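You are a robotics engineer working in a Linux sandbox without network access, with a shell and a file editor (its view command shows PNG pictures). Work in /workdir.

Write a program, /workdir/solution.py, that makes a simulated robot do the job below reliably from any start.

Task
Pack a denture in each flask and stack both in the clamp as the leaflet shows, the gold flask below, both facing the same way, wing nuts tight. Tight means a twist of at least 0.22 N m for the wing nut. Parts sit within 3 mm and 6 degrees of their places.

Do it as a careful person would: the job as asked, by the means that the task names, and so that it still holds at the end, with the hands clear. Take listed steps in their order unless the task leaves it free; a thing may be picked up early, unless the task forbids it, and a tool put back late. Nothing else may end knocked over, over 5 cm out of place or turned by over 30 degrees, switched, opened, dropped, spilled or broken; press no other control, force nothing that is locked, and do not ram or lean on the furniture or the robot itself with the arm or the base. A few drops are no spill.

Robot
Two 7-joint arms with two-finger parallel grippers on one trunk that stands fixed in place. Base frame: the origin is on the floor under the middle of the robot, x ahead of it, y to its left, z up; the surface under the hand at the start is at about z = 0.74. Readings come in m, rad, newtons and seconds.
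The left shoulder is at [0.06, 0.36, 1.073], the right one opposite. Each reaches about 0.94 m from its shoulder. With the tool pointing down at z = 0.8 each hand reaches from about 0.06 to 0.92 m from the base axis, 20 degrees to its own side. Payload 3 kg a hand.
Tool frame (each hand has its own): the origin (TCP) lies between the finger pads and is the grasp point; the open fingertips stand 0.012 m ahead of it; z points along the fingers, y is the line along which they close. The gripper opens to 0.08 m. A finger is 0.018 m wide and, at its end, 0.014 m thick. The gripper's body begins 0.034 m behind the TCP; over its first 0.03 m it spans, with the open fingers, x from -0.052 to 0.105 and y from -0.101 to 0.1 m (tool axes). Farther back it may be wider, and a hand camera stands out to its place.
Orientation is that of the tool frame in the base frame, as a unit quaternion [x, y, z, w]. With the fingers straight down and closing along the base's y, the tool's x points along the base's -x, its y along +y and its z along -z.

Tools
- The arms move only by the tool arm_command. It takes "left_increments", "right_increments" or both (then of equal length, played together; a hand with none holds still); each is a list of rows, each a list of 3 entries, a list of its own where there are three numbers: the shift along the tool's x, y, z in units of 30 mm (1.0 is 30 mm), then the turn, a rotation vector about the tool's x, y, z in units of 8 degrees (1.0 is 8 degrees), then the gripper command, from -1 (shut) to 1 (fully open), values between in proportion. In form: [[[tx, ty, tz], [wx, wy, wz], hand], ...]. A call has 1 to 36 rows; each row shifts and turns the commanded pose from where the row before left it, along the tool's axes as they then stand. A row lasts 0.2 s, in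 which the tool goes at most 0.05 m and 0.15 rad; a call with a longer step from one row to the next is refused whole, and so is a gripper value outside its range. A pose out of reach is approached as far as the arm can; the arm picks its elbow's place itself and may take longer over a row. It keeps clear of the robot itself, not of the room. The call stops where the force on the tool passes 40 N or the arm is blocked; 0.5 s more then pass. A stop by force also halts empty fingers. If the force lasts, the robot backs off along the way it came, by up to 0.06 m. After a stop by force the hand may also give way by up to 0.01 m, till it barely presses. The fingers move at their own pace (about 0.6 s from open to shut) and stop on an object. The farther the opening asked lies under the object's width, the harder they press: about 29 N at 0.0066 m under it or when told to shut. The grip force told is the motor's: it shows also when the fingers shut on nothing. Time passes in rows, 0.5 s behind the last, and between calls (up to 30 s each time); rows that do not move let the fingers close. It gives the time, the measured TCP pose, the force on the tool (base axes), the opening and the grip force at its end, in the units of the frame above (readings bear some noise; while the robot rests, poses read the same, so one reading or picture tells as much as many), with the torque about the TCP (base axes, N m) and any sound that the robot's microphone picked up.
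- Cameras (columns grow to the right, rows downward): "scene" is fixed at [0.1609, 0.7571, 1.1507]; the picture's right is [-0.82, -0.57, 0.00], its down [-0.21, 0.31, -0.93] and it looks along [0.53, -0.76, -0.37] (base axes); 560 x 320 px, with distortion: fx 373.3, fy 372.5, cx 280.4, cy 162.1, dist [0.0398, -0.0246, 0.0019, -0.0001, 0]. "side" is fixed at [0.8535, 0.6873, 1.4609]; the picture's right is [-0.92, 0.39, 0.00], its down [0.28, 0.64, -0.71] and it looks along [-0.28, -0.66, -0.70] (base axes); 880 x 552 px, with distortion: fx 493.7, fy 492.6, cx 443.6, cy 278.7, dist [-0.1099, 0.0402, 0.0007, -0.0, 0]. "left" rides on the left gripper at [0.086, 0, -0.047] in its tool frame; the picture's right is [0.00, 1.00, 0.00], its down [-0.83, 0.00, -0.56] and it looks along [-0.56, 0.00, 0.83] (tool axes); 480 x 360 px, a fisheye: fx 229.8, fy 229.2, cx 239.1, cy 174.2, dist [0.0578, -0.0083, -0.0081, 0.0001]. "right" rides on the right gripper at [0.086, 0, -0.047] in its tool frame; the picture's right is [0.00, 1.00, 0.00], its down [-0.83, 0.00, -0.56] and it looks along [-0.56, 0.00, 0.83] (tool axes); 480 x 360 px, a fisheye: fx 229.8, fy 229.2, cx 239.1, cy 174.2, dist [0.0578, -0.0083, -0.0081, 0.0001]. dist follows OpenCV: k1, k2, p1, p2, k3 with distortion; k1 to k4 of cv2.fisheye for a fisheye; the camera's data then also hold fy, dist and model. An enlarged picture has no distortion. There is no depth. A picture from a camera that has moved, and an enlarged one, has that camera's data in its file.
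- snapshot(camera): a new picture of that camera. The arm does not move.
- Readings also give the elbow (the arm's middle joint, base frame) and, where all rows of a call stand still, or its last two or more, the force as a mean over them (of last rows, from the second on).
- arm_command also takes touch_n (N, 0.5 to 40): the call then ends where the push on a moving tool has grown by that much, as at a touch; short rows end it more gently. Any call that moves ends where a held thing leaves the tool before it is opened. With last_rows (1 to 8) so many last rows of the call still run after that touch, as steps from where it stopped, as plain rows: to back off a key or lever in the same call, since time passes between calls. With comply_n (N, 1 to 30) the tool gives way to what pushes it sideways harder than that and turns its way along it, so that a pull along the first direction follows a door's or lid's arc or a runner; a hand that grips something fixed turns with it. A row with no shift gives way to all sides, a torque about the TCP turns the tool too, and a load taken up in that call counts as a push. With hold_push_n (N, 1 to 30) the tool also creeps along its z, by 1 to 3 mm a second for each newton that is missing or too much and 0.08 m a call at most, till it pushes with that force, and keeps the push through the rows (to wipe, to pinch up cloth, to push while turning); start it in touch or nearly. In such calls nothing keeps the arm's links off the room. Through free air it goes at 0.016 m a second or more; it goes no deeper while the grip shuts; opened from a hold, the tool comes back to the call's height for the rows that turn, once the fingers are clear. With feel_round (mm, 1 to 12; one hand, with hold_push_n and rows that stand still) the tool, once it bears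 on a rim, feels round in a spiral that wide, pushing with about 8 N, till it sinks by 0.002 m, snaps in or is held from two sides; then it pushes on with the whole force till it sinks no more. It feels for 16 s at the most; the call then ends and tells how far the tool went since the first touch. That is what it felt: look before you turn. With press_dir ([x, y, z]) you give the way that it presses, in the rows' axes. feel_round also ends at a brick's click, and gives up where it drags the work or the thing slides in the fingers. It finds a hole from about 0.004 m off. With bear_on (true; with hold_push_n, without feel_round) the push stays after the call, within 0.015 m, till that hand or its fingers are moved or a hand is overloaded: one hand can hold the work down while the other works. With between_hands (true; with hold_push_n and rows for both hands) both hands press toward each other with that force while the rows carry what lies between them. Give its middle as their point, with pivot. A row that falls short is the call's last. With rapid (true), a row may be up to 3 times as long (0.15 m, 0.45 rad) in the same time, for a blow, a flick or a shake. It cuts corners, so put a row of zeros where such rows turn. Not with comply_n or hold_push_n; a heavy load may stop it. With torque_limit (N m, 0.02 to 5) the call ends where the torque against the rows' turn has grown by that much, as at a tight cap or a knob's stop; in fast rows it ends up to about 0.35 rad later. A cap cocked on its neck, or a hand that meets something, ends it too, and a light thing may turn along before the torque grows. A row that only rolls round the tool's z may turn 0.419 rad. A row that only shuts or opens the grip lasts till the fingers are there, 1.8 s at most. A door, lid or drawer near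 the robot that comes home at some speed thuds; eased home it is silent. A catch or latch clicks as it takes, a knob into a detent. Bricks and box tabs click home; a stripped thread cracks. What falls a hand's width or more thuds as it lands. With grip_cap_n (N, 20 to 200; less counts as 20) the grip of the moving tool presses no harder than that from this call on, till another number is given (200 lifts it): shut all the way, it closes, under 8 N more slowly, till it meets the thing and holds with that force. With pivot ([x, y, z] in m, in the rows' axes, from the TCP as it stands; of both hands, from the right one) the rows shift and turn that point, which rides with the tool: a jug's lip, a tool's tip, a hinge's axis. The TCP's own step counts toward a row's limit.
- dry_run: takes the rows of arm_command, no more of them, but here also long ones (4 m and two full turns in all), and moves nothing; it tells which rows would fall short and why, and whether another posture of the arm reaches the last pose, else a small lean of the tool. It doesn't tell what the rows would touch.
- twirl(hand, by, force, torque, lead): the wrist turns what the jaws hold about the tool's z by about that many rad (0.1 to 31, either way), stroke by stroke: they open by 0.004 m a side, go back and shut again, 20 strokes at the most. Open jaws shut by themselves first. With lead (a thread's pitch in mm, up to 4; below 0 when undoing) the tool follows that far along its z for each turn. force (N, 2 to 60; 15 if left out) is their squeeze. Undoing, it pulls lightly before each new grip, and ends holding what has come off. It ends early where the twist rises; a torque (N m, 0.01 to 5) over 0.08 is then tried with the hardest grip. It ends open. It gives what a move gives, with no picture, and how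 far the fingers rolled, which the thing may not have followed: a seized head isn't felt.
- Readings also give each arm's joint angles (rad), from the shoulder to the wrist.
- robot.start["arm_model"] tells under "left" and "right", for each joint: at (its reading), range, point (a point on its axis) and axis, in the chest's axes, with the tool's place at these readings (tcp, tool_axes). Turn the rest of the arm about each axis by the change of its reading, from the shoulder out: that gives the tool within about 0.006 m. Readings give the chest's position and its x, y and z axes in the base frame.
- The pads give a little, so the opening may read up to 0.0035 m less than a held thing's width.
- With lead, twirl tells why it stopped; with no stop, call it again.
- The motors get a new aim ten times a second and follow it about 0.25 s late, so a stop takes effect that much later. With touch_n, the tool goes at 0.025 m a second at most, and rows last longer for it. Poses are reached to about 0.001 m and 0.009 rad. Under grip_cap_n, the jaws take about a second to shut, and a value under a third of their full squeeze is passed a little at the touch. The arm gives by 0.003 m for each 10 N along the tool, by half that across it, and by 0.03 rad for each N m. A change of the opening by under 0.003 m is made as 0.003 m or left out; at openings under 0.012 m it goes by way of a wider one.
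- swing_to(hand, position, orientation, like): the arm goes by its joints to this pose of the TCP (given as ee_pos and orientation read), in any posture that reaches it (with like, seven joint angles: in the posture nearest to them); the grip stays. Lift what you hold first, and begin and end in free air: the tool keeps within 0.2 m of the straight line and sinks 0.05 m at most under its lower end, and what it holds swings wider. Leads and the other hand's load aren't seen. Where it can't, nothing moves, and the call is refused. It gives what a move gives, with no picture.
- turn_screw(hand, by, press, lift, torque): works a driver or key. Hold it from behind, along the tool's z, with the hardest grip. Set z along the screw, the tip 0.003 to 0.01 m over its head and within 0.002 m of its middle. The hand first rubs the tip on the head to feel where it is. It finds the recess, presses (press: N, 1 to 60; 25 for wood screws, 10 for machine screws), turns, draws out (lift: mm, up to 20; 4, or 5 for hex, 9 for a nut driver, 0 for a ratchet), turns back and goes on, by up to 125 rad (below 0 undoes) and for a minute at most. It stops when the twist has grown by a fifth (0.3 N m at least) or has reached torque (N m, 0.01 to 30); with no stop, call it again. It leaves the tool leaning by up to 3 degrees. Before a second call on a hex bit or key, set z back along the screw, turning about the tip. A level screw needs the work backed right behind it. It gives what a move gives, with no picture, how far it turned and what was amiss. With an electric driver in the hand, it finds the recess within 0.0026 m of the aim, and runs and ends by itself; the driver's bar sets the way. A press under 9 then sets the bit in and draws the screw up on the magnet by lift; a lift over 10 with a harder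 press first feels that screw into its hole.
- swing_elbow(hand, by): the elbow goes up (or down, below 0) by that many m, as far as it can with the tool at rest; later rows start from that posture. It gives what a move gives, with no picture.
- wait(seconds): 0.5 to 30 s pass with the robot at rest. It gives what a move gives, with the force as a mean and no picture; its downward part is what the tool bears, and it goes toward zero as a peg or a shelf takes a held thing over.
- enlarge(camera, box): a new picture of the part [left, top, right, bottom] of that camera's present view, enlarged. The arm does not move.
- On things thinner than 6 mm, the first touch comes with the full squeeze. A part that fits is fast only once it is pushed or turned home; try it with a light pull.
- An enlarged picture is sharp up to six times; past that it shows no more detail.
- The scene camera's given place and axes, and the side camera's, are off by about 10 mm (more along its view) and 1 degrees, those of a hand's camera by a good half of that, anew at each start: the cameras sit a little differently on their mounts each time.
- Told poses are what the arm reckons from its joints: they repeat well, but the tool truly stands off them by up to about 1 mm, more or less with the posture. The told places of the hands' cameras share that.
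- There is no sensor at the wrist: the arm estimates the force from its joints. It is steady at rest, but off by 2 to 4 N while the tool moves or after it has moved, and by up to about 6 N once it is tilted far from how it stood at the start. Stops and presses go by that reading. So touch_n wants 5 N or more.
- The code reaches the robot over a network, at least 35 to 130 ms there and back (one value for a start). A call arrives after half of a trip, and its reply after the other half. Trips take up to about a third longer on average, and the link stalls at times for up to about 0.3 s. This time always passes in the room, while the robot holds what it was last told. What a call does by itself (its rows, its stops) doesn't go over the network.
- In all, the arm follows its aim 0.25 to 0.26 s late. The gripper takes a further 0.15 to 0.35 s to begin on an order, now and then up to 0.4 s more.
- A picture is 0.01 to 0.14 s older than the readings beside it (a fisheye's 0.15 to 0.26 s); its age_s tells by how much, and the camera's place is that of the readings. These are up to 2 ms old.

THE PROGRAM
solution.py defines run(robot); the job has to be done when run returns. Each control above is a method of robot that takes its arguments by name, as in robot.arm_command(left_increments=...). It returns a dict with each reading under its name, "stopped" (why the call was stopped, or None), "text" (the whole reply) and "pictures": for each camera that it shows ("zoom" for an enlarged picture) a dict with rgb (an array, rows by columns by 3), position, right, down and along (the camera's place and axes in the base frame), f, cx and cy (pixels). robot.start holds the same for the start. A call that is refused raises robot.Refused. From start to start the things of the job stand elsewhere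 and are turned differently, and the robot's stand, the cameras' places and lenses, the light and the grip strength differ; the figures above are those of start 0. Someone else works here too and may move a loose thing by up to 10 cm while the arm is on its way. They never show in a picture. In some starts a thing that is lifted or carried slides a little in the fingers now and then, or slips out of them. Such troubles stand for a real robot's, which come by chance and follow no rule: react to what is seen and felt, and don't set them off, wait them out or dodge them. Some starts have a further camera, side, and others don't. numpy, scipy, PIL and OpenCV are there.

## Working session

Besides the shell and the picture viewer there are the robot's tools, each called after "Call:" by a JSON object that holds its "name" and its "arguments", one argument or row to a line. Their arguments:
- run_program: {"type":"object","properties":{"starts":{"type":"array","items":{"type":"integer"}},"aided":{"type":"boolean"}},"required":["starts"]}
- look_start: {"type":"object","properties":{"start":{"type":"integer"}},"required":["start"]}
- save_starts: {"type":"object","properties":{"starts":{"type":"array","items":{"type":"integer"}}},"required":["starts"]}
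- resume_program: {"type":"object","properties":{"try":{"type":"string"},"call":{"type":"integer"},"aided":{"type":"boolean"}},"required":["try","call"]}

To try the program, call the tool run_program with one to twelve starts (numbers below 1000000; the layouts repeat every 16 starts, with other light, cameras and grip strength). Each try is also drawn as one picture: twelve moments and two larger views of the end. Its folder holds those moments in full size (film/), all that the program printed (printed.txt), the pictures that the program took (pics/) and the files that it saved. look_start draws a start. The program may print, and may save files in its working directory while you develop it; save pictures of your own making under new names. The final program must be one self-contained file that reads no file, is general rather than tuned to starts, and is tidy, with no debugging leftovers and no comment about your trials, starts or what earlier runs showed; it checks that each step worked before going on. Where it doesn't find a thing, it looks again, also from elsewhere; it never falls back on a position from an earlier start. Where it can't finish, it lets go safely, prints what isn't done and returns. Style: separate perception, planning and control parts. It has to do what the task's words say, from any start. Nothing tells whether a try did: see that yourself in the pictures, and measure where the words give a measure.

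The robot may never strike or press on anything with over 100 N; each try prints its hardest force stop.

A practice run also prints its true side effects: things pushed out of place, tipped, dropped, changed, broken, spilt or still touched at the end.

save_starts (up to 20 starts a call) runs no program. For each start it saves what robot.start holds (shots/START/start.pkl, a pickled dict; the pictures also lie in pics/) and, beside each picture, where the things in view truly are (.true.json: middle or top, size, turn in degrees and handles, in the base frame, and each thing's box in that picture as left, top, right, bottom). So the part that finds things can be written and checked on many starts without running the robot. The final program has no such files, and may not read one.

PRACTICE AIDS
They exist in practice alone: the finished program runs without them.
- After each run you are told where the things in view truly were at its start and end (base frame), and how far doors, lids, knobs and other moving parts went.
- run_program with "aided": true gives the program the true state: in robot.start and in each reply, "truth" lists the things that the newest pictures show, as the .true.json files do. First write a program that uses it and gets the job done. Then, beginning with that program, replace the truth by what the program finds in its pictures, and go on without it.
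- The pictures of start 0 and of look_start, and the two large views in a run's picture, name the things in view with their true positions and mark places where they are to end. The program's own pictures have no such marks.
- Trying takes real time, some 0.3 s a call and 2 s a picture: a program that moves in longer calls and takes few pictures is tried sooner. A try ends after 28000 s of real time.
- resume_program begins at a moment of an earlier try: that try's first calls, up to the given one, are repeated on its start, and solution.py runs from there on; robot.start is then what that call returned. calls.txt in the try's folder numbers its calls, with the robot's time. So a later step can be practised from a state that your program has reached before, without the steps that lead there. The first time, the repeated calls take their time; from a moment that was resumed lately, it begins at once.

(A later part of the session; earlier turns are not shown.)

```bash
cd /workdir && cat src/00_head.py src/15_shapes.py
```

```text
"""Pack two denture flasks, stack them in the clamp and tighten the wing nuts.

Sections: geometry, shapes, perception, planning, control, and the job itself.
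Poses are 4 x 4 matrices in metres; shapes are drawn in millimetres.
"""

import itertools
from dataclasses import dataclass, field
from functools import cache, cached_property

import cv2
import numpy as np
from scipy.ndimage import map_coordinates
from scipy.spatial import cKDTree
from scipy.spatial.transform import Rotation

MM = 0.001
DEG = np.pi / 180
TABLE_Z = 0.74
SIDES = ("left", "right")


# =============================================================================
# Geometry
# =============================================================================

def shift(x=0.0, y=0.0, z=0.0):
    pose = np.eye(4)
    pose[:3, 3] = x, y, z
    return pose


def turn(x=0.0, y=0.0, z=0.0):
    """The pose that turns by the rotation vector (x, y, z)."""
    pose = np.eye(4)
    pose[:3, :3] = cv2.Rodrigues(np.array([x, y, z], float))[0]
    return pose


def pose_of(rotation, position):
    pose = shift(*position)
    pose[:3, :3] = rotation
    return pose


def inverse(pose):
    return pose_of(pose[:3, :3].T, -pose[:3, :3].T @ pose[:3, 3])


def apply(pose, points):
    return np.asarray(points) @ pose[:3, :3].T + pose[:3, 3]


def unit(vectors):
    return vectors / (np.linalg.norm(vectors, axis=-1, keepdims=True) + 1e-15)


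def wrap(angle, period=2 * np.pi):
    return (angle + period / 2) % period - period / 2


def yaw_of(pose):
    return np.arctan2(pose[1, 0] - pose[0, 1], pose[0, 0] + pose[1, 1])


def tilt_of(pose):
    return np.arccos(np.clip(pose[2, 2], -1, 1))


def turn_between(first, second):
    """The rotation vector, in outer axes, that takes one pose to another."""
    return Rotation.from_matrix(second[:3, :3] @ first[:3, :3].T).as_rotvec()


def distance(first, second):
    return np.linalg.norm(first[:3, 3] - second[:3, 3])


def nudged(pose, move=(0, 0, 0), spin=(0, 0, 0)):
    """A pose moved, and turned about its own origin, both in outer axes."""
    return pose_of(turn(*spin)[:3, :3] @ pose[:3, :3], pose[:3, 3] + move)


def blend(first, second, share):
    return nudged(first, share * (second[:3, 3] - first[:3, 3]), share * turn_between(first, second))


def levelled(pose):
    return shift(*pose[:3, 3]) @ turn(z=yaw_of(pose))


def finger_faces(gap):
    """Both fingers in the tool frame."""
    def section(half_width, inner, outer, z):
        return np.array([(half_width, inner, z), (half_width, outer, z), (-half_width, outer, z),
                         (-half_width, inner, z)]) + (0, gap / MM / 2, 0)
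    pad = [section(8.94, 0.5, 9.42, -6.3), section(8.94, 0.5, 9.42, 9.3)]
    plate = [section(8.94, 9.44, 14.35, -6.3), section(8.94, 9.44, 14.25, 9.3)]
    shank = [section(10.3, 17.6, 25.35, -37), section(10.3, 17.6, 25.35, -23), section(8.94, 8.1, 15.6, -6.31)]
    root = [section(10.3, 11.6, 17.58, -37), section(10.3, 11.6, 17.58, -24.4), section(10.3, 13.1, 15.7, -23)]
    faces = skin(pad) + skin(plate) + skin(shank) + skin(root)
    return faces + [face * (-1, -1, 1) for face in faces]


FLASK_OUTLINE = mirrored([(11, -42), (29, -35), (41, -21), (46, -4), (46, 32), (36, 42)])
RIDGE_OUTLINE = mirrored([(8, -22), (19, -13), (25, 0), (26, 19), (21, 24)])
GUM_OUTLINE = inset(RIDGE_OUTLINE, -2.8)
POST_X = 62.0
POST_HEIGHT = 205.5


def boss_faces(foot, top):
    return loft(clipped_box(32.8, 14.8, 3), [(0, foot), (0, top - 1.4), (1.4, top)], (False, True))


def ring_faces(profile):
    """A closed profile of (radius, height) pairs, turned about the z axis."""
    return skin([np.c_[circle(radius), np.full(24, z)] for radius, z in profile + profile[:1]], (False, False))


def clamp_faces():
    faces = loft(clipped_box(164, 103.6, 14), [(0, 0), (0, 13), (1, 14)]) + boss_faces(14, 21.6)
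    for x in (-POST_X, POST_X):
        profile = [(-4, 14), (-4, 18.4), (0, 18.4), (0, POST_HEIGHT - 1), (1, POST_HEIGHT)]
        faces += loft(circle(3.95, x, 0, 16), profile, (False, True))
    return faces


def board_faces():
    faces = loft(clipped_box(164, 76, 4), [(0, 0), (0, 9.8)])
    for (x, y), side in itertools.product([(42, -20), (22, 20), (66, 20)], (-1, 1)):
        faces += loft(circle(3.1, side * x, y, 16), [(0, 9.8), (0, 17.3)], (False, True))
    return faces


def bottom_faces():
    wall = [(0, 0), (0, 26.4), (0.6, 27), (3, 27), (3, 32.2), (4, 33.2), (5.3, 33.2), (6.2, 32.3), (8.2, 13)]
    return (loft(FLASK_OUTLINE, wall, (False, False))
            + loft(circle(20.4), [(-1, 13), (0, 12), (0, 8.7)], (False, False))
            + loft(clipped_box(34, 16, 3.3), [(0, 8.7), (0, 0)], (False, False)))


def bar_faces():
    faces = loft(clipped_box(159.7, 39.7, 9), [(0, 0), (0, 11.6)])
    for x in (-POST_X, POST_X):
        faces += loft(circle(4.8, x), [(0, 11.61), (0, 0)], (False, False))
    return faces


def nut_faces():
    x, z = np.array([(8.3, 2.6), (14.9, 5.3), (18.1, 16.7), (16.8, 19), (11.4, 19.9), (7.1, 12)]).T
    wing = skin([np.c_[x, np.full(6, y), z] for y in (1.85, -1.85)])
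    return ring_faces([(4.3, 0), (9, 0), (7.4, 12), (4.3, 12)]) + wing + [face * (-1, -1, 1) for face in wing]


@dataclass(eq=False)
class Kind:
    """A sort of part. Its frame stands on its foot, with y toward a flask's flat side."""
    name: str
    faces: list
    level: float            # height of the face that shows best from above, mm
    period: float           # turn after which it looks the same; 0 if round
    swatch: tuple           # radius and height at which its colour shows, mm
    colours: tuple          # one entry for each piece of this kind
    screens: tuple = ()     # triangles round parts whose edges aren't drawn

    @cached_property
    def mesh(self):
        return Mesh(self.faces, self.screens)

    @property
    def height(self):
        return self.mesh.corners[:, 2].max()

    @property
    def small(self):
        return self in (SPRING, WASHER, NUT)

    def yaws(self, step):
        return np.arange(0, self.period - 1e-6, step) if self.period else [0.0]


CLAMP = Kind("clamp", clamp_faces(), 13.5, np.pi, (35, 14), ("silver",))
BOARD = Kind("peg board", board_faces(), 9.8, 2 * np.pi, (15, 10), ("any",))
BOTTOM = Kind("flask bottom", bottom_faces(), 33, 2 * np.pi, (27, 13), ("gold", "silver"))
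TOP = Kind("flask top", loft(FLASK_OUTLINE, [(0, 0), (0, 35.5), (0.5, 36), (5.6, 36), (6.6, 35), (6.6, 28)]),
           36, 2 * np.pi, (41, 36), ("gold", "silver"))
LID = Kind("flask lid", loft(FLASK_OUTLINE, [(8, 0), (7, 1), (7, 6.8), (0, 6.8), (0, 10.6), (1, 11.6)])
           + boss_faces(11.6, 19.3), 11, 2 * np.pi, (30, 11.6), ("gold", "silver"))
DISC = Kind("knock-out disc", loft(circle(19.9), [(0.4, 0), (0, 0.4), (0, 4)])
            + loft(circle(6), [(0, 4), (0, 12.3), (1, 13.3)], (False, True)), 4, 0, (15, 4), ("gold", "gold"))
MOULD = Kind("plaster mould", loft(FLASK_OUTLINE, [(9.4, 0), (8.4, 1), (7, 19)])
             + loft(RIDGE_OUTLINE, [(0, 19), (0.7, 25.9), (1.1, 26.3)], (False, True)),
             19, 2 * np.pi, (12, 26), ("gold", "gold"))
DENTURE = Kind("denture", loft(GUM_OUTLINE, [(0, 0), (0.8, 9.2), (1.2, 9.6)]), 9.4, 2 * np.pi, (8, 10), ("red", "red"),
               Mesh(loft(GUM_OUTLINE, [(4, 9.7), (6, 16)])).triangles)
BAR = Kind("pressure bar", bar_faces(), 11.6, np.pi, (12, 12), ("blue",))
SPRING = Kind("spring", ring_faces([(5.2, 0), (8.95, 0), (8.95, 22), (5.2, 22)]), 22, 0, (7, 15), ("red", "red"))
WASHER = Kind("washer", ring_faces([(5.1, 0), (11.3, 0), (11.95, 0.65), (11.95, 6.35), (11.3, 7), (5.1, 7)]),
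              7, 0, (8.5, 7), ("silver", "silver"))
NUT = Kind("wing nut", nut_faces(), 12, np.pi, (6, 9), ("gold", "gold"))
POST = Kind("post", loft(circle(3.95), [(0, -45), (0, -1), (1, 0)], (False, True)), 0, 0, (2, 0), ("silver", "silver"))
KINDS = (CLAMP, BOARD, BOTTOM, TOP, LID, MOULD, DENTURE, BAR, DISC, SPRING, NUT, WASHER)
```

```bash
cd /workdir && cat src/30_plan.py
```

```text
# =============================================================================
# Planning
# =============================================================================

DOWN = turn(y=np.pi)                    # the tool pointing down, its camera toward the robot
OUTWARD = {"left": 1, "right": -1}
UPPER_ARM, FOREARM, FOREARM_CRANK = 0.3266, 0.3928, 12.1 * DEG
WRIST_RISE, WRIST_OFFSET = 0.207, 0.088
ROLL_MIDDLE, ROLL_SPAN = -0.785, 2.55   # of the last joint, a margin left
PAD_TIP, PAD_HALF_WIDTH = 12 * MM, 9 * MM
POST_TOP = TABLE_Z + POST_HEIGHT * MM
HAND_BOXES = MM * np.array([
    [(-23, -101, -100), (23, 101, -34)],    # palm
    [(-32, -40, -104), (32, 40, -64)],      # flange
    [(-53, -16, -88), (0, 16, -46)],        # block opposite the camera
    [(20, -5, -105), (90, 5, -55)],         # camera stalk
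    [(73, -12, -76), (106, 12, -34)],       # camera
    [(-26, -88, -140), (26, 88, -100)]])    # guiding grip


def finger_boxes(gap):
    one = MM * np.array([[(-9, 0, -6.5), (9, 14.5, 11)], [(-10, 8, -15), (10, 21, -6.5)],
                         [(-10.5, 11, -36), (10.5, 25.5, -15)]]) + (0, gap / 2, 0)
    return np.concatenate([one, np.sort(one * (1, -1, 1), axis=1)])


def box_corners(boxes):
    return np.array([corner for box in boxes for corner in itertools.product(*box.T)])


def box_clearance(boxes, points):
    """The least distance of points (one in each column) from any of the boxes."""
    return (abs(points - boxes.mean(1)[..., None]) - np.ptp(boxes, axis=1)[..., None] / 2).max(1).min(initial=1.0)


def cylinder_clearance(middle, axis, radius, half_length, points):
    points = points - middle[:, None]
    along = axis @ points
    return np.maximum(np.sqrt(abs((points ** 2).sum(0) - along ** 2)) - radius, abs(along) - half_length).min(initial=1.0)


HAND_CORNERS = box_corners(HAND_BOXES)


def shoulder_of(side):
    return np.array([0.06, 0.36 * OUTWARD[side], 1.073])


class Posture:
    """How an arm, elbow up, stands for a pose of its tool."""

    def __init__(self, side, tool):
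        axis = tool[:3, 2]
        flange = tool[:3, 3] - WRIST_RISE * axis - shoulder_of(side)
        outward, pitch = unit(flange * (1, 1, 0)), -0.6
        for _ in range(3):
            ahead = outward + (0, 0, np.tan(max(pitch, -1.0)))
            link = unit(ahead - (ahead @ axis) * axis)
            wrist = flange - WRIST_OFFSET * link
            stretch, outward = np.linalg.norm(wrist), unit(wrist * (1, 1, 0))
            bend = np.arccos(min((FOREARM ** 2 + stretch ** 2 - UPPER_ARM ** 2) / (2 * FOREARM * stretch), 1))
            pitch = np.arcsin(wrist[2] / stretch) - bend - FOREARM_CRANK
        self.link = link @ tool[:3, :3]
        self.forearm = (outward * np.cos(pitch) + (0, 0, np.sin(pitch))) @ tool[:3, :3]
        roll = abs(wrap(OUTWARD[side] * np.arctan2(-self.link[1], -self.link[0]) - ROLL_MIDDLE))
        kink = self.forearm @ self.link
        sideways = abs(outward[0] * axis[1] - outward[1] * axis[0])
        self.reachable = 0.22 < stretch < 0.708 and roll < ROLL_SPAN and kink > -0.42 and tool[1, 3] * OUTWARD[side] > -0.14
        self.strain = ((max(stretch - 0.66, 0) / 0.04) ** 2 + (max(roll - 2.0, 0) / 0.7) ** 2
                       + 12 * sideways * max(0.5 - kink, 0) + 3 * max(-tool[1, 3] * OUTWARD[side], 0))

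    def clearance(self, points):
        """The least distance of points, given in the tool frame, from the wrist and the forearm."""
        axis, hinge = np.array([0, 0, 1.0]), np.array([-self.link[1], self.link[0], 0])
        flange = -WRIST_RISE * axis
        wrist = flange - WRIST_OFFSET * self.link
        solids = [(flange, axis, 0.045, 0.11), ((flange + wrist) / 2, axis, 0.05, 0.052), (wrist, hinge, 0.054, 0.11)]
        solids += [(wrist - 0.15 * self.forearm + aside * hinge, self.forearm, radius, 0.15)
                   for aside, radius in ((0, 0.057), (-0.075, 0.048), (0.075, 0.048))]
        return min(cylinder_clearance(*solid, points) for solid in solids) if points.size else 1.0


class Surroundings:
    """The obstacles that matter to a hand at work near a point."""

    def __init__(self, obstacles, point):
        apart, height = np.linalg.norm(obstacles[:, :2] - point[:2], axis=1), obstacles[:, 2] - TABLE_Z
        self.close = obstacles[apart < 0.085]
        self.near = obstacles[(apart < 0.2) & (height > 0.008)]
        self.tall = obstacles[(apart < 0.5) & (height > 0.07)]
        self.costs = {}

    def cost(self, side, tool, gap):
        """How awkward a pose of the tool is; infinite if it is out of reach or the arm would touch something."""
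        key = side, gap, *np.round(tool.ravel(), 4)
        if key not in self.costs:
            self.costs[key] = self.assess(Posture(side, tool), tool, finger_boxes(gap))
        return self.costs[key]

    def assess(self, posture, tool, fingers):
        def local(points, above=0.0):
            return np.ascontiguousarray(apply(inverse(tool), points[points[:, 2] > above]).T)

        _, rightmost, hand_z = apply(tool, HAND_CORNERS).min(0)
        finger_z = tool[2, 3] + (fingers * tool[2, :3]).min(1).sum(1).min()
        if not posture.reachable or min(finger_z, hand_z) < TABLE_Z or rightmost < BENCH[0, 1] - 0.01:
            return np.inf
        finger_room = box_clearance(fingers, local(self.close, finger_z - 0.5 * MM))
        if finger_room < 0.3 * MM:
            return np.inf
        room = min(hand_z - TABLE_Z, box_clearance(HAND_BOXES, local(self.near, hand_z - 0.014)),
                   posture.clearance(local(self.tall)))
        if room < 2.5 * MM:
            return np.inf
        return (posture.strain + 4 * max(1 - finger_room / 0.005, 0) ** 2 + 6 * max(1 - room / 0.014, 0) ** 2
                + 4 * max(-tool[2, 0], 0))


@dataclass(frozen=True)
class Grip:
    """A way to pinch a part, in its frame, in millimetres and degrees."""
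    at: tuple               # the middle between the two contacts
    direction: float        # along which the fingers close
    width: float
    depth: float            # how far the fingertips may reach below the contacts
    cost: float = 0.0


def wall_grips(z, depth):
    facets = [(0, 38.6, 90, 0), (0, -38.6, 90, 0.3)]
    for side in (-1, 1):
        facets += [(side * 18.8, -35.3, side * -68.7, 0.8), (side * 32.4, -25.8, side * -40.6, 0.8)]
    return [Grip((x, y, z), direction, 7, depth, cost) for x, y, direction, cost in facets]


def ridge_grips(z, depth, extra):
    return [Grip((0, 1, z), 90, 45.5 + extra, depth), Grip((0, 8, z), 0, 51 + extra, depth, 0.3)] + [
        Grip((side * -3.9, 3.2, z), side * -50.7, 53.5 + extra, depth, 0.2) for side in (-1, 1)]


def round_grips(z, width, depth):
    return [Grip((0, 0, z), direction, width, depth) for direction in range(0, 180, 15)]


GRIPS = {
    BOTTOM: wall_grips(23, 8.5),
    TOP: wall_grips(32.5, 3.7),
    LID: [Grip((0, 0, 15.5), 90, 14.8, 3)] + [Grip((0, 0, 15.5), side * 45, 29.4, 3, 0.8) for side in (-1, 1)],
    MOULD: ridge_grips(23.5, 2.8, 0),
    DENTURE: ridge_grips(5.5, 3.8, 5.4),
    DISC: round_grips(9, 12, 4.2),
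    BAR: [Grip((x, 0, 6), 90, 40, 4.5, (x / 18) ** 2) for x in (0, -15, 15, -30, 30)],
    SPRING: round_grips(17, 18, 8),
    WASHER: round_grips(3.5, 24, 2.8),
    NUT: [Grip((0, 0, 5), 90, 17, 4.2), Grip((0, 0, 16.5), 0, 36.2, 7, 1.0)],
}


@dataclass
class Transfer:
    """How a part is taken, and the pose to which it can then be brought."""
    side: str
    grip: Grip
    tool: np.ndarray
    opening: float
    target: np.ndarray
    cost: float


def release_opening(grip):
    return max(grip.width + 4, 14) * MM


def pinch_poses(pose, grip, leans):
    """Poses of the tool that realise a grip, with a cost for leaning and for pinching by the pads' edges."""
    contact = apply(pose, np.array(grip.at) * MM)
    tilted = tilt_of(pose) > 8 * DEG
    depths = (1, 4, 9) if tilted else (grip.depth, 0.6 * grip.depth)
    floors = {max(contact[2] - depth * MM, TABLE_Z + 0.6 * MM) for depth in depths}
    for flip, lean in itertools.product((-90, 90), leans):
        tool = pose_of((pose @ turn(z=(grip.direction + flip) * DEG) @ DOWN @ turn(y=lean * DEG))[:3, :3], contact)
        rise_x, rise_y, rise_z = tool[2, :3]
        if -rise_z < np.cos(56 * DEG) or abs(rise_y) > 0.4:
            continue
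        for floor, aside in itertools.product(floors, (0, 3.5 * MM, 6.5 * MM)[:1 + int(min(abs(rise_x) * 6, 2))]):
            room = contact[2] - floor - (PAD_HALF_WIDTH - aside) * abs(rise_x) - (grip.width / 2 + 18) * MM * abs(rise_y)
            cover = min(room / -rise_z + 1.5 * MM * abs(rise_x), 9 * MM)
            if cover > 0.8 * MM:
                cost = (lean / 25) ** 2 + 3 * (1 + rise_z) + 8 * abs(rise_y) * tilted + aside * 60 + 3 * MM / cover
                yield tool @ shift(aside * np.sign(rise_x), 0, cover - PAD_TIP), cost


def plan_transfer(thing, targets, obstacles, square=False):
    """The easiest way to bring a thing to one of the (pose, cost) targets. Square keeps the tool on its axis."""
    grips, leans = (GRIPS[thing.kind][:1], (0,)) if square else (GRIPS[thing.kind], (0, -10, 10, -22, 22, -35, 35, -50, 50))
    choices = [(grip.cost + cost + extra, grip, tool, max(grip.width + slack, 14) * MM) for grip in grips
               for tool, cost in pinch_poses(thing.pose, grip, leans) for slack, extra in ((10, 0.0), (5, 2.5))]
    origin = Surroundings(obstacles, thing.middle)
    around = cache(lambda x, y: Surroundings(obstacles, (x, y)))
    best, best_cost = None, np.inf
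    for least, grip, tool, opening in sorted(choices, key=lambda choice: choice[0]):
        if least > best_cost - 0.3:
            break
        on_thing = inverse(thing.pose) @ tool
        for side in SIDES:
            taking = least + origin.cost(side, tool, opening)
            for target, cost in targets:
                if taking + cost < best_cost:
                    cost += taking + around(*target[:2, 3]).cost(side, target @ on_thing, release_opening(grip))
                    if cost < best_cost:
                        best, best_cost = Transfer(side, grip, tool, opening, target, cost), cost
    return best


def twins(kind, pose):
    """The poses in which a part may be let go for a seat, with costs. A disc drops flat from a slant."""
    slants = (0, -7, 7, -13, 13) if kind is DISC else (0,)
    return [(pose @ shift(z=20 * MM * abs(np.sin(slant * DEG))) @ turn(x=slant * DEG) @ turn(z=yaw), abs(slant) / 4)
            for slant in slants for yaw in np.arange(0, 2 * np.pi - 1e-6, kind.period or 15 * DEG)]


def free_spots(obstacles, radius, count=4):
    """Bare places on the table that the arms reach with ease."""
    spots = grid_moves((0.16, 0.3), 0.02, np.eye(3)[:2]) + (0.54, 0, TABLE_Z)
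    room = cKDTree(obstacles[:, :2]).query(spots[:, :2])[0] - radius
    headroom = cKDTree(obstacles[obstacles[:, 2] > TABLE_Z + 0.05, :2]).query(spots[:, :2])[0]
    merit = np.minimum(room, 0.04) + 0.5 * np.minimum(headroom, 0.14) - 0.15 * np.maximum(abs(spots[:, 1]), 0.08)
    chosen = []
    for spot in spots[np.argsort(-merit)][np.sort(-merit) < 0]:
        if len(chosen) < count and all(np.linalg.norm(spot - other) > 0.11 for other in chosen) \
                and room[(spots == spot).all(1)] > 0.01:
            chosen.append(spot)
    return chosen


def plan_detour(thing, seat, obstacles, square):
    """A way to stand a thing on a bare place, if possible one from which it can be brought to its seat."""
    targets = [(shift(*spot) @ turn(z=yaw * DEG), 0.4 * rank)
               for rank, spot in enumerate(free_spots(obstacles, thing.kind.mesh.radius)) for yaw in range(0, 360, 30)]
    first = None
    for _ in range(10):
        transfer = plan_transfer(thing, targets, obstacles)
        first = first or transfer
        if transfer is None or seat is None:
            break
        if plan_transfer(Thing(thing.kind, thing.colour, transfer.target), twins(thing.kind, seat), obstacles, square):
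            return transfer
        targets = [(pose, cost) for pose, cost in targets if distance(pose, transfer.target) > 0.01
                   or abs(yaw_of(inverse(pose) @ transfer.target)) > 45 * DEG]
    return first


def lean_and_spin(side, tool):
    """A tool's attitude as a lean from the vertical and a spin that the last joint can follow."""
    axis = np.cross((0, 0, -1), tool[:3, 2])
    lean = unit(axis) * np.arccos(np.clip(-tool[2, 2], -1, 1))
    x, y, _ = tool[:3, 3] - shoulder_of(side)
    middle = np.arctan2(y, x) + OUTWARD[side] * ROLL_MIDDLE
    return np.r_[lean[:2], middle + wrap(yaw_of(turn(*-lean) @ tool @ DOWN) - middle)]


def path_between(side, start, end, step, turn_step=0.13):
    """Poses along a straight line, the wrist turning the way that keeps it off its limit."""
    first, last = (np.r_[pose[:3, 3], lean_and_spin(side, pose)] for pose in (start, end))
    count = int(max(distance(start, end) / step, np.linalg.norm(last[3:] - first[3:]) * 1.05 / turn_step)) + 1
    return [shift(*state[:3]) @ turn(*state[3:5]) @ turn(z=state[5]) @ DOWN
            for state in np.linspace(first, last, count + 1)[1:]]


@dataclass
class Step:
    """One picture of the leaflet: a part, and how it sits on the part of an earlier step."""
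    kind: Kind
    colour: str
    support: int            # how many steps back; 0 for the clamp
    rise: float             # above the support's foot, mm
    entry: float = 0.0      # how far above its seat the part first meets the stack, mm
    posts: tuple = ()       # the posts that it slides over


def leaflet_steps():
    steps = []
    for colour, support, rise in (("gold", 0, 14), ("silver", 1, 11.8)):
        steps += [Step(BOTTOM, colour, support, rise, 8), Step(DISC, "gold", 1, 8.8, 5), Step(MOULD, "gold", 2, 13, 20),
                  Step(DENTURE, "red", 1, 19.3, 8), Step(TOP, colour, 4, 27, 23), Step(LID, colour, 1, 29.2, 7)]
    steps.append(Step(BAR, "blue", 1, 11.8, posts=(0, 1)))
    steps += [Step(SPRING, "red", 1 + post, 11.8, posts=(post,)) for post in (0, 1)]
    steps += [Step(WASHER, "silver", 2, 22, posts=(post,)) for post in (0, 1)]
    return steps + [Step(NUT, "gold", 2, 7, posts=(post,)) for post in (0, 1)]
```

```bash
cd /workdir && cat src/40_arm.py src/50_job.py
```

```text
# =============================================================================
# Control
# =============================================================================

class Mishap(Exception):
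    """Something turned out other than planned; the job looks again and retries."""


@dataclass
class Load:
    """What a hand holds, and its pose in the tool frame."""
    thing: Thing
    grip: Grip
    pose: np.ndarray


class Arm:
    def __init__(self, robot, side):
        self.robot, self.side = robot, side
        self.reply = robot.start
        self.lens = robot.snapshot(camera=side)["pictures"][side]
        self.mount = NOMINAL_MOUNT
        self.opening = self.gap
        self.load = None

    def reading(self, name):
        return np.array(self.reply[f"{self.side}_{name}"])

    @property
    def gap(self):
        return float(self.reading("finger_gap"))

    @property
    def tool(self):
        return pose_of(Rotation.from_quat(self.reading("orientation")).as_matrix(), self.reading("ee_pos"))

    def send(self, steps, **guards):
        """Play steps given in the tool frame. Returns whether a guard or an obstacle ended them early."""
        jaws = float(np.clip(self.opening / 0.04 - 1, -1, 1))
        rows = [[(step[:3, 3] / 0.03).tolist(), (turn_between(np.eye(4), step) / (8 * DEG)).tolist(), jaws]
                for step in steps]
        for first in range(0, len(rows), 36):
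            self.reply = self.robot.arm_command(**{f"{self.side}_increments": rows[first:first + 36]}, **guards)
            if self.load:
                self.load.thing.pose = self.tool @ self.load.pose
                if "left the tool" in (self.reply["stopped"] or "") or self.gap < 0.3 * self.load.grip.width * MM:
                    lost, self.load = self.load.thing, None
                    raise Mishap(f"the {lost.kind.name} slipped out of the fingers")
            if self.reply["stopped"]:
                return True
        return False

    def move(self, *waypoints, step=0.045, **guards):
        """Go through the waypoints. Without guards, being stopped is a mishap."""
        poses = [self.tool]
        for waypoint in waypoints:
            poses += path_between(self.side, poses[-1], waypoint, step)
        stopped = self.send([inverse(here) @ there for here, there in zip(poses, poses[1:])], **guards)
        if stopped and not guards:
            raise Mishap(f"the {self.side} arm was stopped: {self.reply['stopped']}")
        return stopped

    def settle(self, goal, tolerance=0.4 * MM):
        """Go to a pose in free air, correcting what the joints' friction leaves over."""
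        for _ in range(4):
            self.move(goal, step=0.025)
            if np.linalg.norm((self.tool - goal)[:2, 3]) < tolerance and distance(self.tool, goal) < 1.5 * MM:
                return
        if distance(self.tool, goal) > 3 * MM:
            raise Mishap(f"the {self.side} arm can't reach its goal")

    def clear_height(self, tool):
        """The height at which a tool of this attitude, and its load, pass over the posts."""
        points = HAND_CORNERS
        if self.load:
            points = np.vstack([points, apply(self.load.pose, self.load.thing.kind.mesh.corners)])
        return max(POST_TOP + 0.025 - (points @ tool[2, :3]).min(), POST_TOP + 0.055)

    def travel(self, goal):
        """Go up, over everything, and down to the goal."""
        height = max(self.clear_height(pose) for pose in [self.tool] + path_between(self.side, self.tool, goal, 1.0))
        above = [nudged(pose, (0, 0, height - pose[2, 3])) for pose in (self.tool, goal) if pose[2, 3] < height - 0.004]
        self.move(*above, goal)

    def park(self):
        goal = shift(0.36, 0.39 * OUTWARD[self.side], 1.06) @ DOWN
        if distance(self.tool, goal) > 0.02:
            self.travel(goal)

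    def open_to(self, opening):
        self.opening, self.load = opening, None
        self.send([np.eye(4)])

    def enlarge(self, middle, half):
        """A picture of a square part of the hand camera's view."""
        height, width = self.lens["rgb"].shape[:2]
        middle = np.clip(middle, half, (width - half, height - half))
        shot = self.robot.enlarge(camera=self.side, box=[*(middle - half).tolist(), *(middle + half).tolist()])
        shot = shot["pictures"]["zoom"]
        axes = Rotation.from_matrix(np.stack([shot["right"], shot["down"], shot["along"]], 1)).as_matrix()
        tool = pose_of(axes @ NOMINAL_MOUNT[:3, :3].T, self.reading("ee_pos"))
        hand = np.concatenate([PALM.triangles, Mesh(finger_faces(self.gap - 1.5 * MM)).triangles * (1.05, 1.03, 1.1)])
        return Picture(shot["rgb"], shot["f"], (shot["cx"], shot["cy"]), tool @ self.mount, apply(tool, hand))

    def look(self, points, margin):
        """A picture that frames the points with a margin round them."""
        points = (points[:, None] + grid_moves([margin] * 3, margin) * 0.8).reshape(-1, 3)
        local = apply(inverse(self.tool @ self.mount), points)
        angles = np.minimum(np.arctan2(np.hypot(local[:, 0], local[:, 1]), local[:, 2]), 1.2)
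        angles *= np.polyval([*self.lens["dist"][::-1], 1], angles ** 2)
        pixels = unit(local[:, :2]) * angles[:, None] * self.lens["f"] + (self.lens["cx"], self.lens["cy"])
        low, high = np.clip([pixels.min(0), pixels.max(0)], (70, 10), (410, 315))
        return self.enlarge((low + high) / 2, np.clip((high - low).max() / 2, 40, 115))

    def look_at(self, thing, margin=8 * MM):
        return self.look(apply(thing.pose, thing.kind.mesh.corners), margin)

    def calibrate(self):
        """Find where the hand's camera really sits by looking at the fingers."""
        for lean in (50, 35, 20):
            self.move(shift(0.36, 0.22 * OUTWARD[self.side], 1.06) @ turn(y=lean * DEG) @ DOWN)
            shots = []
            for opening in (0.02, 0.08):
                self.open_to(opening)
                self.open_to(opening)
                for finger in (-1, 1):
                    picture = self.enlarge((self.lens["cx"] + finger * 2350 * (opening / 2 + 0.01), 280), 65)
                    shots.append((Picture(picture.rgb, picture.focal, picture.centre, NOMINAL_MOUNT), self.gap))
            fit = calibrate_mount(shots)
            if fit.score > 0.7:
                self.mount = fit.pose
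                return
        raise Mishap(f"the {self.side} camera doesn't show the fingers")

    def survey(self, offset):
        """Triples of pictures that cover this arm's half of the bench."""
        self.opening = 0.08
        triples = []
        for x, y, lean, row in ((0.42, 0.115, 18, 110), (0.58, 0.115, 14, 110), (0.69, 0.115, 0, 125),
                                (0.72, 0.34, 2, 120), (0.58, 0.34, 14, 110), (0.42, 0.34, 18, 110)):
            triples.append([])
            for back, aside in ((0, 0), (0, 0.04), (0.04, 0)):
                eye = shift(x - back - offset, (y + aside - offset) * OUTWARD[self.side], 1.09)
                self.travel(eye @ turn(y=lean * DEG) @ DOWN @ shift(*-NOMINAL_MOUNT[:3, 3]))
                triples[-1].append(self.enlarge((240, row), 100))
        return triples

    def check_load(self):
        """Measure how the load sits in the fingers."""
        kind, believed = self.load.thing.kind, self.load.pose
        doubt = [3 * MM, 0.5 * MM, 3 * MM, 3 * DEG, 6 * DEG, 3 * DEG]
        for margin, sags in ((6 * MM, (0,)), (16 * MM, range(-40, 41, 8))):
            picture = self.look_at(self.load.thing, margin + 2 * MM)
            picture = picture.variant(frame=picture.pose @ inverse(self.mount))
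            fit = locate(kind.mesh, [picture], [turn(y=sag * DEG) @ believed for sag in sags],
                         (margin, 3 * MM, margin), doubt)
            if fit.score > 0.55:
                break
        if fit.score < 0.35:
            raise Mishap(f"the {kind.name} can't be made out in the fingers")
        self.load.pose = nearest_twin(kind, fit.pose, believed)
        self.load.thing.pose = self.tool @ self.load.pose


def raised(pose, height):
    return nudged(pose, (0, 0, height))


class Worker:
    """Finds, takes and sets down parts with both arms."""

    def __init__(self, robot):
        self.arms = {side: Arm(robot, side) for side in SIDES}
        self.scene = Scene()
        self.surveys = 0

    def call_arm(self, side):
        """An arm with the bench to itself."""
        for other in self.arms.values():
            if other.side != side:
                other.park()
        return self.arms[side]

    def survey(self):
        offset = 0.015 * (self.surveys % 3)
        self.surveys += 1
        self.scene.read_survey([triple for side in SIDES for triple in self.call_arm(side).survey(offset)])

    def unblocked(self, pictures, thing):
        return [picture.variant(self.scene.blockers(thing)) for picture in pictures]

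    def track(self, thing, pictures, span, floor=0.45):
        """Update a thing's pose from pictures, of which the last one has to confirm it."""
        pictures = self.unblocked(pictures, thing)
        doubt = FREE_DOUBT if tilt_of(thing.pose) > 4 * DEG else FLAT_DOUBT
        yaws = (0, -6, 6) if span > 8 * MM and thing.kind.period else (0,)
        fit = locate(thing.kind.mesh, pictures, [thing.pose @ turn(z=yaw * DEG) for yaw in yaws],
                     (span, span, 2 * MM * (len(pictures) > 1)), doubt, tries=1)
        if edge_score(pictures[-1:], [pictures[-1].visible_edges(thing.kind.mesh, fit.pose)], fit.pose) < floor:
            raise Mishap(f"the {thing.kind.name} isn't where it was")
        thing.pose = fit.pose

    def inspect(self, thing):
        """Whether enlarged pictures from two sides confirm a small part; they also settle how it lies."""
        arm = self.call_arm("left" if thing.middle[1] > 0 else "right")
        arm.opening = 0.08
        x, y, _ = thing.middle - shoulder_of(arm.side)
        pictures = []
        for aside in (-0.05, 0.05):
            arm.travel(shift(*shoulder_of(arm.side)[:2], 1.01) @ turn(z=np.arctan2(y, x))
                       @ shift(min(np.hypot(x, y) + 0.02, 0.74), aside) @ DOWN)
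            pictures.append(arm.look(thing.middle[None], 0.04))
        fit = fit_small(thing.kind, self.unblocked(pictures, thing), thing.middle, [8 * MM] * 3)
        thing.pose = fit.pose
        return fit.score > 0.55

    def pick(self, thing, transfer):
        """Take a thing, looking at it on the way down, and lift it clear of its neighbours."""
        arm = self.call_arm(transfer.side)
        on_thing = inverse(thing.pose) @ transfer.tool
        way_up = unit((0, 0, 1) - transfer.tool[2, 1] * transfer.tool[:3, 1])
        arm.opening = transfer.opening
        arm.travel(raised(transfer.tool, 0.1))
        pictures = [arm.look_at(thing, 15 * MM)]
        self.track(thing, pictures, 12 * MM)
        arm.move(nudged(thing.pose @ on_thing, 0.03 * way_up), step=0.03)
        self.track(thing, pictures + [arm.look_at(thing)], 3 * MM)
        goal = thing.pose @ on_thing
        arm.settle(nudged(goal, 0.022 * way_up), 0.8 * MM)
        arm.move(goal, step=0.004, touch_n=9)
        if distance(arm.tool, goal) > 2.5 * MM:
            raise Mishap(f"something is in the way of the {thing.kind.name}")
        arm.open_to(0)
        if not -4.5 < arm.gap / MM - transfer.grip.width < 5:
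            raise Mishap(f"the fingers missed the {thing.kind.name}")
        arm.load = Load(thing, transfer.grip, inverse(arm.tool) @ thing.pose)
        arm.move(nudged(goal, 0.02 * way_up), step=0.005)
        arm.move(raised(arm.tool, 0.04), step=0.015)
        arm.check_load()
        return arm

    def lower(self, arm, target, force):
        """Lower the load onto its target. Returns how far above it the load came to rest."""
        goal = target @ inverse(arm.load.pose)
        arm.move(raised(goal, -1.2 * MM), step=0.0025, touch_n=force)
        return arm.load.thing.pose[2, 3] - target[2, 3]

    def let_go(self, arm):
        arm.open_to(release_opening(arm.load.grip))
        arm.move(raised(arm.tool, 0.03), step=0.01)

    def put_down(self, arm, target):
        """Stand the load on the table."""
        thing = arm.load.thing
        arm.travel(raised(target @ inverse(arm.load.pose), 0.05))
        arm.check_load()
        arm.settle(raised(target @ inverse(arm.load.pose), 0.008), 2 * MM)
        self.lower(arm, target, 8)
        self.let_go(arm)
        thing.pose = target
        arm.move(raised(arm.tool, 0.05))
        self.track(thing, [arm.look_at(thing, 15 * MM)], 12 * MM)

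    def set_aside(self, thing, seat=None):
        """Stand a thing upright on a bare place, to take it again from there."""
        transfer = plan_detour(thing, seat, self.scene.obstacles(thing), thing.kind is NUT)
        if transfer is None:
            raise Mishap(f"no way to take the {thing.kind.name}")
        self.put_down(self.pick(thing, transfer), transfer.target)


# =============================================================================
# The job
# =============================================================================

class Job(Worker):
    ATTEMPTS = 6

    def __init__(self, robot):
        super().__init__(robot)
        self.steps = leaflet_steps()

    def post(self, index):
        return Thing(POST, "silver", self.scene.clamp.pose @ shift((2 * index - 1) * POST_X * MM, 0, POST_HEIGHT * MM))

    def support_of(self, step):
        return self.scene.stack[-step.support] if step.support else self.scene.clamp

    def seat_of(self, step, posts=None):
        seat = levelled(self.support_of(step).pose) @ shift(z=step.rise * MM)
        if step.posts:
            tips = np.array([post.pose[:3, 3] for post in posts or map(self.post, step.posts)])
            x, y, _ = tips[-1] - tips[0]
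            seat = shift(*tips.mean(0)[:2], seat[2, 3]) @ turn(z=np.arctan2(y, x))
        return seat

    def find(self, step):
        """A loose part for this step; small ones are confirmed from near by."""
        while True:
            fitting = [thing for thing in self.scene.loose + self.scene.doubtful
                       if thing.kind is step.kind and thing.colour == step.colour]
            if not fitting or self.scene.clamp is None:
                raise Mishap(f"no {step.kind.name if self.scene.clamp else CLAMP.name} in sight")
            thing = fitting[0]
            if not thing.kind.small:
                return thing
            (self.scene.loose if thing in self.scene.loose else self.scene.doubtful).remove(thing)
            if self.inspect(thing):
                self.scene.loose.append(thing)
                return thing

    def fetch(self, step):
        """Take a part so that it can go to its seat. Returns the arm, and the turn of the seat that suits it."""
        thing, seat = self.find(step), self.seat_of(step)
        rider = self.scene.rider_of(thing)
        if rider and self.inspect(rider):
            self.set_aside(rider)
        targets = twins(thing.kind if self.scene.stack else CLAMP, seat)
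        for _ in range(3):
            transfer = plan_transfer(thing, targets, self.scene.obstacles(thing), thing.kind is NUT)
            if transfer:
                return self.pick(thing, transfer), inverse(seat) @ transfer.target
            self.set_aside(thing, seat)
        raise Mishap(f"no way to bring the {thing.kind.name} to its seat")

    def aim_at_stack(self, arm, step, twist):
        """Hold a flask's part just over its seat, and return that seat as measured."""
        support = self.support_of(step)

        def hover(height):
            return raised(self.seat_of(step) @ twist @ inverse(arm.load.pose), height)

        arm.travel(hover(arm.clear_height(hover(0)) - hover(0)[2, 3]))
        arm.check_load()
        self.find_clamp(arm)
        arm.move(hover(arm.tool[2, 3] - hover(0)[2, 3]), hover((step.entry + 55) * MM), step=0.03)
        pictures = [arm.look_at(support)]
        self.track(support, pictures, 5 * MM, 0.35)
        arm.move(hover((step.entry + 10) * MM), step=0.02)
        arm.check_load()
        self.track(support, [arm.look_at(support)] + pictures, 2 * MM, 0.25)
        arm.settle(hover((step.entry + 3) * MM))
        return self.seat_of(step) @ twist

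    def find_clamp(self, arm):
        clamp = self.scene.clamp
        before = clamp.pose
        self.track(clamp, [arm.look(apply(before, CLAMP.mesh.corners * (1, 1, 0.1)), 10 * MM)], 10 * MM, 0.35)
        after, clamp.pose = clamp.pose, before
        if distance(before, after) > 3 * MM or abs(yaw_of(inverse(before) @ after)) > 1.5 * DEG:
            self.scene.move_clamp(after)

    def aim_at_posts(self, arm, step, twist):
        """Hold a part just over the tips of its posts, and return its seat as measured."""
        posts = [self.post(index) for index in step.posts]

        def hover(height, aside=0.0):
            seat = self.seat_of(step, posts) @ twist
            return raised(seat, posts[0].pose[2, 3] + height - seat[2, 3]) @ inverse(arm.load.pose) @ shift(y=aside)

        pictures = []
        for aside in (-0.045, 0.045):
            (arm.move if pictures else arm.travel)(hover(0.03, aside))
            pictures.append([arm.look_at(post) for post in posts])
        for post, pair in zip(posts, zip(*pictures)):
            self.track(post, pair, 6 * MM, 0.3)
        arm.move(hover(0.01), step=0.025)
        arm.check_load()
        arm.settle(hover(0.003))
        return self.seat_of(step, posts) @ twist

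    def confirm_seated(self, arm, thing, seat):
        """Look at a part that was let go on the stack."""
        thing.pose = seat
        pictures = [arm.look_at(thing)]
        arm.move(raised(arm.tool, 0.06))
        pictures = self.unblocked(pictures + [arm.look_at(thing)], thing)
        fit = locate(thing.kind.mesh, pictures, [seat], [5 * MM] * 3, [2 * MM] * 3 + [3 * DEG] * 3)
        if fit.score < 0.4 or distance(fit.pose, seat) > 2.5 * MM or tilt_of(fit.pose) > 3.5 * DEG:
            raise Mishap(f"the {thing.kind.name} isn't seated")
        thing.pose = shift(*fit.pose[:2, 3], seat[2, 3]) @ turn(z=yaw_of(fit.pose))

    def fit_part(self, step):
        arm, twist = self.fetch(step)
        thing = arm.load.thing
        aim = self.aim_at_posts if step.posts else self.aim_at_stack
        seat = aim(arm, step, twist)
        if self.lower(arm, seat, 12) > 2 * MM:
            raise Mishap(f"the {thing.kind.name} won't go home")
        self.let_go(arm)
        self.confirm_seated(arm, thing, seat)
        self.scene.loose.remove(thing)
        self.scene.stack.append(thing)

    def work(self):
        for side in SIDES:
            self.call_arm(side).calibrate()
        self.survey()
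        for step in self.steps:
            self.fit_part(step)


def run(robot):
    Job(robot).work()
```

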